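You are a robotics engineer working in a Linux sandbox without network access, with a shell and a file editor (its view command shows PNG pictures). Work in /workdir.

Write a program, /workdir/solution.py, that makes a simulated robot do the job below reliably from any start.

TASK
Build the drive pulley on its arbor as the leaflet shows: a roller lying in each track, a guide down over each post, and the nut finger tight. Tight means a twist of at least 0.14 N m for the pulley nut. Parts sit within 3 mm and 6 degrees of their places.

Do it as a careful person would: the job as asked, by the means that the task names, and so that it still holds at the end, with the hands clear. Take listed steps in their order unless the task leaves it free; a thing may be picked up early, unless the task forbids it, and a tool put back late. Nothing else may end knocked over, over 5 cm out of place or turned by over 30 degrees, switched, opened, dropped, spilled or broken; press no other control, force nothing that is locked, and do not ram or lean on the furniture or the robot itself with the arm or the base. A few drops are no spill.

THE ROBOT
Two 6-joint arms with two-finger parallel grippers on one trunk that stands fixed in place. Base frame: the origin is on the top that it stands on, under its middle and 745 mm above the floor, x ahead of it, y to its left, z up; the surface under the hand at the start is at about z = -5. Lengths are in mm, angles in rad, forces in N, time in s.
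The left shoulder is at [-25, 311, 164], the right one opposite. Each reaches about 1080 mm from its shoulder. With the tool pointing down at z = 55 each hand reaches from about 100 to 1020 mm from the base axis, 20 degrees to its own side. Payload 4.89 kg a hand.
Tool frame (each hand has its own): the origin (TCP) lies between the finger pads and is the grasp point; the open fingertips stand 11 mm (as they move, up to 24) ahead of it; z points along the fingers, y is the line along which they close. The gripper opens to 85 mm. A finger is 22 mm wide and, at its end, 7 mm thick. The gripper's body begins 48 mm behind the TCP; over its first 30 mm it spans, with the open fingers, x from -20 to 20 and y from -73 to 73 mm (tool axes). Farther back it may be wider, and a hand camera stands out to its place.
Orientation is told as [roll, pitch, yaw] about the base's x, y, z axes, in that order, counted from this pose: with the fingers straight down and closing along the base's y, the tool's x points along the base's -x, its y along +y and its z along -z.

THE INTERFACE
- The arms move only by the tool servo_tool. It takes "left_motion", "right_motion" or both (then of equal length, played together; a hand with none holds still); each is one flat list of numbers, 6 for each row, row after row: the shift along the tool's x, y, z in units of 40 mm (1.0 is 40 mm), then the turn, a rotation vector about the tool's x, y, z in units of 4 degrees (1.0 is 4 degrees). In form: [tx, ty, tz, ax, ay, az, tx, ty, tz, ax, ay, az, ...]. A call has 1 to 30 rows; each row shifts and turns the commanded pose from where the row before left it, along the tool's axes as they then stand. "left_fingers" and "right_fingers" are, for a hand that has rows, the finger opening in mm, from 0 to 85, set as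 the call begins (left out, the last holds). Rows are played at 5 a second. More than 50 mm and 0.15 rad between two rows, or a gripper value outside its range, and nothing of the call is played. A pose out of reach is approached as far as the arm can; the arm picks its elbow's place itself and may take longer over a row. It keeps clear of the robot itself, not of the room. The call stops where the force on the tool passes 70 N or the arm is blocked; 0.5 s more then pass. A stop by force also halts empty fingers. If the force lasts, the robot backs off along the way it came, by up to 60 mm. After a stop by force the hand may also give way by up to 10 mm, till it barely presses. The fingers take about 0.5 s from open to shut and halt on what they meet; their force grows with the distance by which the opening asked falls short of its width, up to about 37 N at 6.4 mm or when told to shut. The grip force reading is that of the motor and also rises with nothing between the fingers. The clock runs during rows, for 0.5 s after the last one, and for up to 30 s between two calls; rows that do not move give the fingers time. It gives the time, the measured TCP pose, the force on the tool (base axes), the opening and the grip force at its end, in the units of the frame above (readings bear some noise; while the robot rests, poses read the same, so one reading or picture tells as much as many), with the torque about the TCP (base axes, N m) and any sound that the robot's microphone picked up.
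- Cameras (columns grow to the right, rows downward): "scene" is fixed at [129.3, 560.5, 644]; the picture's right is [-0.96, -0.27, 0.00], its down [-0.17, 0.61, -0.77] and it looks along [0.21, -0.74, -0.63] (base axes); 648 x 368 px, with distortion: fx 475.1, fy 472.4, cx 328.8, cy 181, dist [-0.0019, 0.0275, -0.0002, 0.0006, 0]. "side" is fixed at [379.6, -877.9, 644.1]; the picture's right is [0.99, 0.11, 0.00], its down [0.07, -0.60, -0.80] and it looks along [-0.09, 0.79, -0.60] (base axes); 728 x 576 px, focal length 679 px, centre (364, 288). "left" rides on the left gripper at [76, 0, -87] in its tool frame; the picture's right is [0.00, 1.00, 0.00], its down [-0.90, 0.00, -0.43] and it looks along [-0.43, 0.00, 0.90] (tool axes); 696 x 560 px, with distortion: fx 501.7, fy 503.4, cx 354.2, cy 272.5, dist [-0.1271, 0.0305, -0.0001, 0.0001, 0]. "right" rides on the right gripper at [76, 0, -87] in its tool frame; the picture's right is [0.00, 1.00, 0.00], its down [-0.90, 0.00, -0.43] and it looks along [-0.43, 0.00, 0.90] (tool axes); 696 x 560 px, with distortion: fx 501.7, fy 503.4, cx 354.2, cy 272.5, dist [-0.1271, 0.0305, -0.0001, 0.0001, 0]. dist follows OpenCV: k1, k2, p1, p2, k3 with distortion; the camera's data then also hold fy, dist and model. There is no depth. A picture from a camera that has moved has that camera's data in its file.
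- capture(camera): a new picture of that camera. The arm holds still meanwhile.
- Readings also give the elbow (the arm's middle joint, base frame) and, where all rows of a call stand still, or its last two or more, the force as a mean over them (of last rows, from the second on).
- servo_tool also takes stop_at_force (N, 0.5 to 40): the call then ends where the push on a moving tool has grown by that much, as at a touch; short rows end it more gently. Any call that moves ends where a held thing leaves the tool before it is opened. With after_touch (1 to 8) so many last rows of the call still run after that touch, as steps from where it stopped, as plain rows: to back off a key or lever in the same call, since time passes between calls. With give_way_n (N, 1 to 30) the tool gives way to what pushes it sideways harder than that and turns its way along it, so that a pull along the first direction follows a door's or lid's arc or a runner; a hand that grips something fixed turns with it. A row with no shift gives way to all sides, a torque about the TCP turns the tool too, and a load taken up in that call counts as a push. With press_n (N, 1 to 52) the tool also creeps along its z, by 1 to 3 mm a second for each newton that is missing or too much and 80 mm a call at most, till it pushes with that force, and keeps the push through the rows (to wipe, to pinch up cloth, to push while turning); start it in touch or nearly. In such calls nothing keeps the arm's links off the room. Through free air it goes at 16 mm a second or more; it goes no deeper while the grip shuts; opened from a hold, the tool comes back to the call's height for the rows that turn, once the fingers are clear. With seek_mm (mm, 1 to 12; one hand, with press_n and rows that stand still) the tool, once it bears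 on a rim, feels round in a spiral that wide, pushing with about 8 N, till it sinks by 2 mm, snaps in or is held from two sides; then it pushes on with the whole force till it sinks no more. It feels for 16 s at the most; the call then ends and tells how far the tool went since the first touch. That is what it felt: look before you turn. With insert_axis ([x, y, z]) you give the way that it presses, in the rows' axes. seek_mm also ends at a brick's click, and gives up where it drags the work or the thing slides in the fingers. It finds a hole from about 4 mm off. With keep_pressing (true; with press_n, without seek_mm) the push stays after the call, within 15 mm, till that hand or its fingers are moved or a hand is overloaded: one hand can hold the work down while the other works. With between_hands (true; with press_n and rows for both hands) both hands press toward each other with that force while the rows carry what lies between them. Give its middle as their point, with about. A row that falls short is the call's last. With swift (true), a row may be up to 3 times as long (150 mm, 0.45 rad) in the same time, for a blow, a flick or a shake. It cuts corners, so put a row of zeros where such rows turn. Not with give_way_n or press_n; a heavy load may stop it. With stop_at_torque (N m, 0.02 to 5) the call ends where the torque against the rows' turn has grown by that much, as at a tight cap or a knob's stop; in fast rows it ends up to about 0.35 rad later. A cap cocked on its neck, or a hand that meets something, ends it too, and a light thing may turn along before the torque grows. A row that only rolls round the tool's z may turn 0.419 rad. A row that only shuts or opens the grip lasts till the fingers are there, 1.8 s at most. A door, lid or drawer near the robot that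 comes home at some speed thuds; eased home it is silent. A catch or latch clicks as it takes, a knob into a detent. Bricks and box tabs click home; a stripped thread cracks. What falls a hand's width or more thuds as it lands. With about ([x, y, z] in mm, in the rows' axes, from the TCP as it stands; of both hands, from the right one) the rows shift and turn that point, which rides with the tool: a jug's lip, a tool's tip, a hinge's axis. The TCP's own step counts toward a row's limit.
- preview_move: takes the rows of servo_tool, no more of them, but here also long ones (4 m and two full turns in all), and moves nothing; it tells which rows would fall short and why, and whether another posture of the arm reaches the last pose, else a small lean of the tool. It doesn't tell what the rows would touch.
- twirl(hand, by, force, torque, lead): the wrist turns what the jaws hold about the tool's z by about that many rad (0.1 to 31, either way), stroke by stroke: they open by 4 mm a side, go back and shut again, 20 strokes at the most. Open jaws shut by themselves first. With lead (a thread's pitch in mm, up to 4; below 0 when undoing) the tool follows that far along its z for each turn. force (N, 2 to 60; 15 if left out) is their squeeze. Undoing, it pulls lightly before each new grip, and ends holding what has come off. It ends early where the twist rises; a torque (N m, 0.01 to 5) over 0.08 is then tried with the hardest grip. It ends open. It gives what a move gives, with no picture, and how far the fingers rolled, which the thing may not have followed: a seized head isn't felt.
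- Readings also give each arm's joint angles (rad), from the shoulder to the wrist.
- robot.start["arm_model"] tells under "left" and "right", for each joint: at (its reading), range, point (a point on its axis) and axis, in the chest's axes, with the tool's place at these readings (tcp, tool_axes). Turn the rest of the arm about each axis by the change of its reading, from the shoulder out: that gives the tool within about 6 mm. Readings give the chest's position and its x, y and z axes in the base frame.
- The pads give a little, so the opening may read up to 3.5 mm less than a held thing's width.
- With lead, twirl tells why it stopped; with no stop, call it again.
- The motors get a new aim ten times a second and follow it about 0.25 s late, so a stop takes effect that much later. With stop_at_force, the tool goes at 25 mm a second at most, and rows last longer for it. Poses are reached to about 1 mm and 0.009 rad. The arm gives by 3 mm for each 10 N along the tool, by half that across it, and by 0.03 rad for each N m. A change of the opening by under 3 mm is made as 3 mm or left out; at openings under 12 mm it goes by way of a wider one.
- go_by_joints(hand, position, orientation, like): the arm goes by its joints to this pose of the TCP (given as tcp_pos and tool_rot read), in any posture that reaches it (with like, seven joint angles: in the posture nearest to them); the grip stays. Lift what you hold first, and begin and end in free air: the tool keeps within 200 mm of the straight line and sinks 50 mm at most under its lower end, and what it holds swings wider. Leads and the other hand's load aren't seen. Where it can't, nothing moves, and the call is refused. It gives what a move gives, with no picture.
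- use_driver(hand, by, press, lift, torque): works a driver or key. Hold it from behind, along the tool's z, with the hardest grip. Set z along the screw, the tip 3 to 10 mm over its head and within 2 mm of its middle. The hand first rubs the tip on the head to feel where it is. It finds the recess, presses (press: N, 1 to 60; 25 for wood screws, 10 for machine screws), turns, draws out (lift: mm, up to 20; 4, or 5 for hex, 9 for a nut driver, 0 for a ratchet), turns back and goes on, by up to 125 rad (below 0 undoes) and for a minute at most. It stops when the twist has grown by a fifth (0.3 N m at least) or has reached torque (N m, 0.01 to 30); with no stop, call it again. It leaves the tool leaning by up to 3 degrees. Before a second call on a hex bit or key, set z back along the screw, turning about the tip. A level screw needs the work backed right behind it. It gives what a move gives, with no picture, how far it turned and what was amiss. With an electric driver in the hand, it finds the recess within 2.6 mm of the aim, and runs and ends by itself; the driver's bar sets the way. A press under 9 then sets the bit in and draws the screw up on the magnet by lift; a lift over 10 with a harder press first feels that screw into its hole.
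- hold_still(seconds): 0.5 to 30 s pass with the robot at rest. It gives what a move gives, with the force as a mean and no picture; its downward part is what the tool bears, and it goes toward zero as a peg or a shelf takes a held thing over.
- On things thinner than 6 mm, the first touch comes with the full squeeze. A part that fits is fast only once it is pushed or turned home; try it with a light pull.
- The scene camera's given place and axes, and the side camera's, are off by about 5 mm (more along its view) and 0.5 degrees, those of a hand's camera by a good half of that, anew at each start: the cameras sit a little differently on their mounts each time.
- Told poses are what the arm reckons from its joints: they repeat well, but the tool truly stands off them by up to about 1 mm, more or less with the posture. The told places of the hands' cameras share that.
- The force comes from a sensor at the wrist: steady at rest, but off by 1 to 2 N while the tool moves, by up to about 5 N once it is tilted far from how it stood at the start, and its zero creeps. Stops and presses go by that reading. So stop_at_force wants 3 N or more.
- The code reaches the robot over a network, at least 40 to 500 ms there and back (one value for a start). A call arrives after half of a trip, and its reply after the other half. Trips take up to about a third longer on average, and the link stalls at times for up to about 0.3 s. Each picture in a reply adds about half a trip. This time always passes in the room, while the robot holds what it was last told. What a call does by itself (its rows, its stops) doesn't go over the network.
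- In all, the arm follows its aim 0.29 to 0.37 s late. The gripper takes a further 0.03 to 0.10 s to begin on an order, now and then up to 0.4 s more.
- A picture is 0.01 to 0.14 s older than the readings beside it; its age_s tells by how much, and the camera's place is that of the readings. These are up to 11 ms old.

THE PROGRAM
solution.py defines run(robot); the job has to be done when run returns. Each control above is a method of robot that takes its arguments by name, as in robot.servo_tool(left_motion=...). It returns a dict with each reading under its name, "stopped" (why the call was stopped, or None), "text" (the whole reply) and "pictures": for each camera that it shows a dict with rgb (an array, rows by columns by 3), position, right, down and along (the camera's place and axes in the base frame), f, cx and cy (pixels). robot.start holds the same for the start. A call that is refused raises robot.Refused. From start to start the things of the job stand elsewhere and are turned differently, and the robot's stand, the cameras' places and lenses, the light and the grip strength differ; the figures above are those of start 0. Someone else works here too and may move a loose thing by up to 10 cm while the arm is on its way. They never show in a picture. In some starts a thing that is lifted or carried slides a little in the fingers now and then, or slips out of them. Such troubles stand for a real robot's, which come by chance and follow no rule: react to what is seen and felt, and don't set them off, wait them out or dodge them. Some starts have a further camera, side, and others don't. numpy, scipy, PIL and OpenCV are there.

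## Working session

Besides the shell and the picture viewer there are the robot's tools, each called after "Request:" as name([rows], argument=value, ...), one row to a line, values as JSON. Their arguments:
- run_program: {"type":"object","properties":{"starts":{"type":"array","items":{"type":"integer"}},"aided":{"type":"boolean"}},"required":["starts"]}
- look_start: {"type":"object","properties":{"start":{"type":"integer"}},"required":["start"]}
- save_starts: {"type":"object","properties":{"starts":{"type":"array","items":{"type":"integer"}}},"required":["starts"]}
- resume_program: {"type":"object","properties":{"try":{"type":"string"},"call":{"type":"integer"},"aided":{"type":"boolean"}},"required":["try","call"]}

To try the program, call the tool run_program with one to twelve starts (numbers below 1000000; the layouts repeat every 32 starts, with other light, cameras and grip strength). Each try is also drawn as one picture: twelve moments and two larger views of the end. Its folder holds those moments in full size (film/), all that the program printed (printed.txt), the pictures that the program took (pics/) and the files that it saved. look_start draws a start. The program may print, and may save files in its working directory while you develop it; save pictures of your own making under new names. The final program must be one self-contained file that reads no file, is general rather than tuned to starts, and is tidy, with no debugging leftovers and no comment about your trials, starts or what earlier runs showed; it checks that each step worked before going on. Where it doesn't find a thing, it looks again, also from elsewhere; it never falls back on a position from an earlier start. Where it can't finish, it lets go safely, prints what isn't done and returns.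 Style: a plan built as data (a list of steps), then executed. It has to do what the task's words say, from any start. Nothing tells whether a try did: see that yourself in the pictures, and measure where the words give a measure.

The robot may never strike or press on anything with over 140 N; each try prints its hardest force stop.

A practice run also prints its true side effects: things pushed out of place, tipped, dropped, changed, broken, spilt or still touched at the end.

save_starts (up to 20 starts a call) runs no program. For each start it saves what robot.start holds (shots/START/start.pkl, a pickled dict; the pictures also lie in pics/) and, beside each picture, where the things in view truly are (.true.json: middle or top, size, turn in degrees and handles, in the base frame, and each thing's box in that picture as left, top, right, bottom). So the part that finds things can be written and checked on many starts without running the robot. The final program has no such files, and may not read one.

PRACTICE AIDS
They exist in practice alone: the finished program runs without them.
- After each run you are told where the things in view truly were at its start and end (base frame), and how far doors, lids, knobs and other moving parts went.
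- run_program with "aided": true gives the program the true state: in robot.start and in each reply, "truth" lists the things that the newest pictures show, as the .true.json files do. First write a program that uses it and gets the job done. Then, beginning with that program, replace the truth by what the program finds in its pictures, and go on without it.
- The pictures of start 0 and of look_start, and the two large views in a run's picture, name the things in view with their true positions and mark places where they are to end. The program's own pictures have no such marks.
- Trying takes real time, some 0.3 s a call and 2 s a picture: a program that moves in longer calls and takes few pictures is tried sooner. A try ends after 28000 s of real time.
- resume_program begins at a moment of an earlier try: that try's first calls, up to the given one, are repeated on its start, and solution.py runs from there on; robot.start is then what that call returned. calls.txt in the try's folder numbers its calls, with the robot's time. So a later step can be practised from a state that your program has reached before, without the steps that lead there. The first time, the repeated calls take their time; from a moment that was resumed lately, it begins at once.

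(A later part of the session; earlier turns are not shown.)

```bash
cd /workdir && cat src/80_job.py dev/hooks.py dev/build.sh dev/lg.sh dev/pl.sh dev/vw.py dev/data.py dev/mock.py dev/ed.py
```

```text
# ---------------------------------------------------------------- the job

ATTEMPTS = 6
SEATED = 1.5


@dataclass
class Seat:
    """Where a part belongs."""
    kind: Kind
    host: Kind            # what it is lined up with
    frame: np.ndarray     # in the host's frame
    turns: int            # how many ways round the upright it may sit
    push: float = TOUCH   # the force that it may take to get it there
    proud: float = 0.0    # how far above its seat it catches, to be taken home by `finish`
    finish: object = None


class Builder(Hands):
    """Puts the pulley together."""

    @property
    def stack(self):
        return [thing for thing in self.things if thing.seat or thing.kind is ARBOR]

    def seat_frames(self, seat):
        frame = self.one(seat.host).frame @ seat.frame
        if not seat.frame[:2, 3].any():
            frame[:2, 3] = self.one(ARBOR).place[:2]
        return [nudged(frame, np.r_[0, 0, 0, Z * k * 2 * PI / seat.turns]) for k in range(seat.turns)]

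    def nearest_seat(self, seat, thing):
        return min(self.seat_frames(seat), key=lambda frame: np.linalg.norm((frame - thing.frame)[:3, :3]))

    def mount(self, seat):
        """Fits a part, trying afresh after each setback."""
        for _ in range(ATTEMPTS):
            try:
                self.place(self.fetch(seat.kind, self.seat_frames(seat)), seat)
                return
            except Setback as setback:
                reason = setback
                self.free_hands()
        raise reason

    def fetch(self, kind, goals):
        """Takes up a part the way it is to be fitted, if need be after shifting it. Gives the arm."""
        for _ in range(4):
            for thing, view in self.seek(kind):
                grasp = self.reach_for(thing, [view], goals)
                if grasp:
                    break
            else:
                raise Setback(f"no {kind.name} was found within reach")
            self.take(thing, grasp)
            if grasp.down is None:
                return grasp.arm
            self.set_down(grasp.arm, grasp.down)
        raise Setback(f"the {kind.name} could not be brought the right way up")

    def measure_stack(self, view, load=()):
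        for thing in self.stack:
            if thing.kind in (ARBOR, HALF, PLATE):
                others = self.neighbours(thing) + list(load)
                for reach in (1.5,) if thing.kind is ARBOR else (4, 1.2):
                    thing.frame = fit(thing, [view], ON_LEVEL * [0.1, 0.1, 0, 0, 0, 0.1 * reach], reach, others).frame
            else:
                thing.frame = self.nearest_seat(thing.seat, thing)

    def place(self, arm, seat):
        frames = self.seat_frames(seat)
        drop = self.table + ARBOR_TIP + 16 - Thing(seat.kind, frames[0]).foot
        opening = self.grip_width + (2.8 if seat.kind is ROLLER else 10)
        if self.carry(arm, frames, drop, opening, self.stack) is None:
            raise Setback(f"there is no way to bring the {seat.kind.name} to its seat")
        self.measure_stack(self.measure_hold(arm), [arm.held])
        part = Thing(seat.kind, self.nearest_seat(seat, arm.held), seat=seat)
        goal = part.frame @ inverse(arm.load.frame)
        self.move(arm, line(arm.tool, shifted(goal, (drop - 3) * Z)))
        if not self.lower(arm, shifted(goal, seat.proud * Z), seat.push):
            self.withdraw(arm, goal[2, 3] + drop - arm.tool[2, 3], Z)
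            raise Setback(f"the {seat.kind.name} would not go down")
        self.things.append(part)
        if seat.finish is Builder.tighten:
            seat.finish(self, arm, part)
        self.let_go(arm, opening, goal[2, 3] + drop + 4 - arm.tool[2, 3], Z)
        if seat.finish is Builder.press_home:
            seat.finish(self, arm, part)
        self.snap(arm)

    def lower(self, arm, goal, push):
        """Lowers the load, feeling for the way wherever it catches. Tells whether it got down."""
        for _ in range(4):
            self.advance(arm, shifted(goal, -2 * Z), slow=200)
            if push > TOUCH and arm.tool[2, 3] > goal[2, 3] + 0.3:
                self.advance(arm, shifted(goal, -(2 + 0.3 * push) * Z), force=push, slow=200)
            self.check_hold(arm)
            if arm.tool[2, 3] < goal[2, 3] + SEATED:
                return True
            self.play(arm, [arm.aim] * 3, press_n=10, seek_mm=3, insert_axis=(-arm.aim[2, :3]).tolist())
            arm.aim = arm.tool
            goal = pose([*arm.tool[:2, 3], goal[2, 3]], goal[:3, :3])
        return False

    def press_home(self, arm, part):
        tool = pinch(unit(arm.tool[:3, 1] * [1, 1, 0]), -Z, 28, part.place + HUB_TOP * Z)
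        above = shifted(tool, 50 * Z)
        self.move(arm, line(arm.tool, above, 10, 0.08) + [above], 28)
        self.advance(arm, tool)
        for force in (38, 52, 52):
            self.play(arm, [arm.aim] * 28, press_n=force)
            arm.aim = arm.tool
            if arm.tool[2, 3] < tool[2, 3] + 1:
                break
        self.withdraw(arm, 60)

    def tighten(self, arm, part):
        for _ in range(4):
            reply = self.note(self.robot.twirl(hand=arm.name, by=30, torque=0.25, lead=THREAD_PITCH))
            arm.aim = arm.tool
            if reply["stopped"]:
                break


def on_half(angle, radius, height, axes=None):
    return spun(angle) @ pose([radius, 0, height], axes)


PLAN = [
    ("find the arbor", Builder.find_arbor),
    ("find the leaflet's stand", Builder.find_surroundings),
    ("calibrate the hand cameras", Builder.calibrate),
    ("look the table over", Builder.survey),
    ("put the spacer ring on the arbor", Builder.mount, Seat(SPACER, ARBOR, pose(31.8 * Z), 24)),
    ("put the bush on the spacer ring", Builder.mount, Seat(BUSH, ARBOR, pose(50.5 * Z), 24)),
    ("press the pulley half onto the bush", Builder.mount,
     Seat(HALF, ARBOR, pose(33.3 * Z), 24, push=12, proud=30, finish=Builder.press_home)),
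    *[(f"lay a roller in track {k + 1}", Builder.mount,
       Seat(ROLLER, HALF, on_half((k + 0.5) * PI / 3, 28.6, 23.5, turn(Z * PI / 2) @ turn(ON_SIDE)), 2, push=9))
      for k in range(6)],
    ("put the ramp plate on", Builder.mount, Seat(PLATE, HALF, pose(34.5 * Z), 3, push=9)),
    *[(f"push a guide down over post {k + 1}", Builder.mount,
       Seat(GUIDE, HALF, on_half(k * 2 * PI / 3, 41.5, 36.8), 1, push=25)) for k in range(3)],
    ("put the washer on", Builder.mount, Seat(WASHER, ARBOR, pose(81.3 * Z), 24)),
    ("screw the nut finger tight", Builder.mount, Seat(NUT, ARBOR, pose(88.6 * Z), 24, proud=13, finish=Builder.tighten)),
]


def run(robot):
    builder = Builder(robot)
    for number, (words, action, *arguments) in enumerate(PLAN):
        try:
            action(builder, *arguments)
        except Setback as setback:
            print(f"Could not {words}: {setback}.")
            return
    print("The pulley is built.")


# ======== development hooks
import pickle, time, traceback
np.set_printoptions(suppress=True, precision=2, linewidth=170)
import builtins
LOG = open('log.txt', 'w')
def print(*a):
    builtins.print(*a, file=LOG, flush=True)
    if not str(a[0]).startswith(' '): builtins.print(*a)
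DEV = {'n': 0, 'tag': '', 'truth': None}
_init = View.__init__
def _vinit(self, picture, arm, bodies):
    _init(self, picture, arm, bodies)
    DEV['n'] += 1; self.n = DEV['n']
    d = {k: v for k, v in picture.items() if k != 'rgb'}
    pickle.dump(dict(picture=d, arm=arm.name, tool=arm.tool, opening=arm.opening, mount=arm.mount, bodies=bodies, truth=DEV['truth'],
                     png=cv2.imencode('.png', self.rgb)[1], tag=DEV['tag'], load=arm.load and (arm.load.kind.name, arm.load.frame),
                     things=[(t.kind.name, t.frame, bool(t.seat)) for t in DEV['rig'].things], table=DEV['rig'].table), open('v%03d.pkl' % DEV['n'], 'wb'))
    print('  view', DEV['n'], arm.name, DEV['tag'], 'eye', self.eye.round())
View.__init__ = _vinit
class Spy:
    def __init__(s, robot): s.r = robot; s.start = robot.start; s.Refused = robot.Refused; s.calls = 0
    def __getattr__(s, name):
        def call(**kw):
            r = getattr(s.r, name)(**kw); s.calls += 1
            if name == 'capture': DEV['truth'] = r.get('truth')
            elif name == 'preview_move':
                for k in r:
                    if 'short' in k: print('  #%d preview' % s.calls, k, str(r[k])[:150])
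            else:
                h = kw.get('hand') or ('left' if 'left_motion' in kw else 'right')
                known = ('left_', 'right_', 'chest', 'clock', 'text', 'pictures', 'stopped', 'truth', 'left joints', 'right joints')
                print('  #%d' % s.calls, name, h, len(kw.get(h + '_motion', [])) // 6, {k: v for k, v in kw.items() if 'motion' not in k and k != 'hand'} or '', r[h + '_tcp_pos'], 'F', r[h + '_force'], *(['T', r[h + '_ft_torque']] if DEV.get('T') else []), 'o', r[h + '_opening'], 't', r['clock'],
                      (r['stopped'] or '').replace('the force on the tool changed by as much as was asked','TOUCH').split('; the commanded')[0][:200], {k: v for k, v in r.items() if not k.startswith(known)} or '')
            return r
        return call
_rinit = Rig.__init__
def _riginit(self, robot):
    DEV['rig'] = self; _rinit(self, Spy(robot))
Rig.__init__ = _riginit
def rv(F): return np.degrees(turn_of(F[:3,:3])).round(1)
def wrap(cls, name, after=None, before=None):
    f = getattr(cls, name)
    def g(self, *a, **k):
        old = DEV['tag']; DEV['tag'] = name; t = time.process_time(); b = before(self, *a, **k) if before else None
        try: r = f(self, *a, **k)
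        except Setback as e:
            if not hasattr(e, 'told'): e.told = 1; print('! #%d v%d %s: %s' % (self.robot.calls, DEV['n'], name, str(e)[:90]))
            raise
        finally: DEV['tag'] = old
        print(' >', name, 'cpu %.1f' % (time.process_time() - t), *(after(self, r, b, *a, **k) if after else ()))
        return r
    setattr(cls, name, g)
    for i, s in enumerate(PLAN):
        if s[1] is f: PLAN[i] = (s[0], g, *s[2:])
def tl(ts): return ['%s%s%.2f' % (t.kind.name.split()[-1 if t.kind not in (ROLLER, SPACER) else -2], t.place.round().astype(int), t.score) for t in ts]
wrap(Bench, 'find_arbor'); wrap(Bench, 'find_surroundings')
wrap(Bench, 'calibrate', lambda s, r, b: [s.one(ARBOR).place, {a.name: a.mount * [1, 1, 1, 57, 57, 57] for a in s.calibrated}, list(s.calibrated.values())])
wrap(Bench, 'survey', lambda s, r, b: tl(s.things))
wrap(Bench, 'study', lambda s, r, b, v: tl(r))
wrap(Hands, 'reach_for', lambda s, r, b, t, v, g: [t.kind.name, t.place, 'moved', t.place - b[:3, 3], rv(t.frame @ inverse(b)), 'foot %.1f' % (t.foot - s.table), r and (r.arm.name, round(r.cost, 1), r.opening, r.down)], lambda s, t, v, g: t.frame.copy())
wrap(Hands, 'take'); wrap(Hands, 'set_down')
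wrap(Hands, 'measure_hold', lambda s, r, b, a: [a.load.place - b[:3, 3], rv(a.load.frame @ inverse(b))], lambda s, a: a.load.frame.copy())
wrap(Builder, 'measure_stack', lambda s, r, b, *a: ['%s %s %s' % (t.kind.name, t.place - F[:3, 3], rv(t.frame @ inverse(F))[2]) for t, F in b if t.frame is not F], lambda s, *a: [(t, t.frame) for t in s.things])
wrap(Builder, 'lower', lambda s, r, b, arm, goal, *a: ['off goal', arm.tool[:3, 3] - goal[:3, 3]])
wrap(Builder, 'place'); wrap(Builder, 'fetch'); wrap(Builder, 'mount', lambda s, r, b, seat: [seat.kind.name, '=' * 30])
_run = run
def run(robot):
    t = time.process_time()
    try: _run(robot)
    except Exception: print('CRASH', traceback.format_exc()[-700:])
    print('cpu %.0f views %d calls %d' % (time.process_time() - t, DEV['n'], DEV['rig'].robot.calls))
cd /workdir; cat src/*.py dev/hooks.py > solution.py; python -c "import solution"; rm -rf __pycache__
sed -n '/> survey/,$p' /workdir/runs/$1/log.txt | grep -v "> s[tu]\|> place\|> fetch" | sed 's/servo_tool //; s/stopped in row//; s/(right hand)//; s/(left hand)//; s/_fingers//; s/stop_at_force/saf/; s/np.float64//g' | cut -c1-${2:-200}
# placing phases only
sh /workdir/dev/lg.sh $1 ${3:-190} | sed -n "/${2:-.}/,\$p" | awk '/> take/{p=1} /> mount|^!/{print;p=0;next} p' | grep -v 'view\|> take'
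from data import *
# vw.py run radius px n n n ... : crops round the arbor (or TCP with radius<0), with the program's belief drawn in
r=sys.argv[1]; R=float(sys.argv[2]); px=int(sys.argv[3]); ims=[]; L=[]
for n in sys.argv[4:]:
    rr=r
    if ':' in n: rr,n=n.split(':'); rr=r.split('_')[0]+'_start'+rr
    v=load_view('/workdir/runs/%s/v%03d.pkl'%(rr,int(n)))
    th=[Thing(KINDS[k],F,0,f) for k,F,f in v.d['things']]
    if v.d['load']: th.append(Thing(KINDS[v.d['load'][0]],v.tool@v.d['load'][1]))
    c=th[0].place+60*Z if R>0 else carry_points(v.tool,Z*(75 if v.d['tag']=='reach_for' else 25))
    th=[t for t in th if t.kind is not LEAFLET and v.shows(t.place+Z*5) or length(t.place-c)<100]
    ims.append(overlay(v,th,1.5,crop=(c,abs(R),px) if R else None,hiders=th,labels=not R)); L.append(rr[4:]+' '+n+' '+v.d['tag'])
sheet(ims,'/tmp/a.png',min(len(ims),1500//px),px,L)
from mock import *
from sheet import sheet
import os,re
START=pickle.load(open('/workdir/shots/0/start.pkl','rb'))
KINDS={k.name:k for k in list(globals().values()) if isinstance(k,Kind)}
def load_view(f,arms=None):
    d=pickle.load(open(f,'rb')); a=Arm(d['arm'],START) if arms is None else arms.setdefault(d['arm'],Arm(d['arm'],START))
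    a.tool=d['tool']; a.opening=d['opening']; a.mount=d['mount'].copy()
    v=View({**d['picture'],'rgb':cv2.imdecode(d['png'],1)},a,d['bodies']); v.d=d; v.name=f[-22:]; return v
def load_run(r):
    arms={}; return [load_view(f,arms) for f in sorted(glob.glob(f'/workdir/runs/{r}/v*.pkl'))]
def bgr(v): return v.rgb[:,:,::-1].copy()
RUNS=['008_start0','008_start8']+['009_start%d'%k for k in (25,2,4,10,14,15,20,21,23,24,28,30)]
def from_truth(t):
    k=KINDS[t['name']]; c=np.array(t['centre']); y=np.radians(t['yaw']); lo,hi=t['foot_top_z']
    if k in(LEAFLET,RING_BOARD,ROLLER_BOARD): return Thing(k,pose([*c[:2],lo],turn(Z*(y+PI/2))))
    if k in(HALF,PLATE): return Thing(k,pose([*c[:2],lo],turn(Z*(y+PI/6))))
    if k is ROLLER and hi-lo>18.5: return Thing(k,pose(c,turn(Z*y)@turn(Y*PI/2)))
    if k is BUSH and t['tilt']>45: return Thing(k,pose(c,turn(Z*y)@turn(X*PI/2)))
    return Thing(k,pose(c,turn(Z*y)))
def run_truth(vs):
    out={}
    for v in vs:
        for t in v.d['truth'] or []: out[(t['name'],tuple(np.round(np.array(t['centre'][:2])/4)))]=t
    return [from_truth(t) for t in out.values() if t['name'] in KINDS]
def overlay(v,things,scale=1,crop=None,hiders=(),labels=True,gamma=.75):
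    im=(255*(bgr(v)/255.)**gamma).astype(np.uint8); im[~v.open]=im[~v.open]*0.7+np.array([40,0,0])
    lo=np.zeros(2,int)
    if crop is not None:
        c=v.project(crop[0]); r=crop[1]*v.scale(crop[0]); lo=np.rint(c-r).astype(int); n=int(2*r)
        im=cv2.warpAffine(im,np.float32([[1,0,-lo[0]],[0,1,-lo[1]]]),(n,n)); scale=crop[2]/n
    im=cv2.resize(im,None,fx=scale,fy=scale,interpolation=cv2.INTER_CUBIC)
    for t in things:
        P,_=outline(t,v,v.relief([h for h in hiders if h is not t]))
        for q in (v.project(carry_points(t.frame,P))-lo+.5)*scale-.5: cv2.circle(im,tuple(int(round(x)) for x in q),1 if scale>2.5 else 0,(255,0,255),-1)
        if labels and len(P): cv2.putText(im,t.kind.name.split()[-1 if t.kind not in(ROLLER,SPACER) else -2]+(' %.2f'%t.score if getattr(t,'score',0) else ''),tuple(int(x) for x in (v.project(t.place)-lo)*scale+12),0,.4,(0,255,255),1)
    return im
def load_old(n,R='005_start11'):
    d=pickle.load(open(f'/workdir/runs/{R}/{n}.pkl','rb')); return d
import pickle,glob,time,sys
sys.path.insert(0,'/workdir/dev')
for f in sorted(glob.glob('/workdir/src/*.py')): exec(compile(open(f).read(),f,'exec'))
from truth import things as true_things
np.set_printoptions(suppress=True,precision=2,linewidth=170)
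class Mock:
    class Refused(Exception): pass
    def __init__(s,n):
        s.start=pickle.load(open(f'/workdir/shots/{n}/start.pkl','rb')); s.start['truth']=true_things(n); s.r={k:v for k,v in s.start.items() if k!='pictures'}
        s.T={h:Arm(h,s.start).tool for h in('left','right')}; s.rows=0
    def servo_tool(s,**kw):
        for h in s.T:
            for row in np.reshape(kw.get(h+'_motion',[]),(-1,6)):
                assert length(row[:3])*40<=50 and np.radians(length(row[3:])*4)<=0.15,row
                s.T[h]=s.T[h]@pose(row[:3]*40,turn(np.radians(row[3:]*4))); s.rows+=1
            s.r[h+'_tcp_pos']=list(s.T[h][:3,3]); s.r[h+'_tool_rot']=list(Rotation.from_matrix(s.T[h][:3,:3]@FINGERS_DOWN).as_euler('xyz'))
            if h+'_fingers' in kw: s.r[h+'_opening']=kw[h+'_fingers']
        return dict(s.r)
    def preview_move(s,**kw): return {}
    def capture(s,camera): return {'pictures':s.start['pictures']}
def sub(f,*pairs):
    import glob
    f=glob.glob('/workdir/src/%s*'%f)[0] if f[0].isdigit() else f
    s=open(f).read()
    for a,b in zip(pairs[::2],pairs[1::2]):
        if isinstance(a,tuple):
            i=s.index(a[0]); j=s.index(a[1],i) if a[1] else len(s); s=s[:i]+b+s[j:]
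        else:
            assert a in s,(f,a); s=s.replace(a,b)
    open(f,'w').write(s)
```

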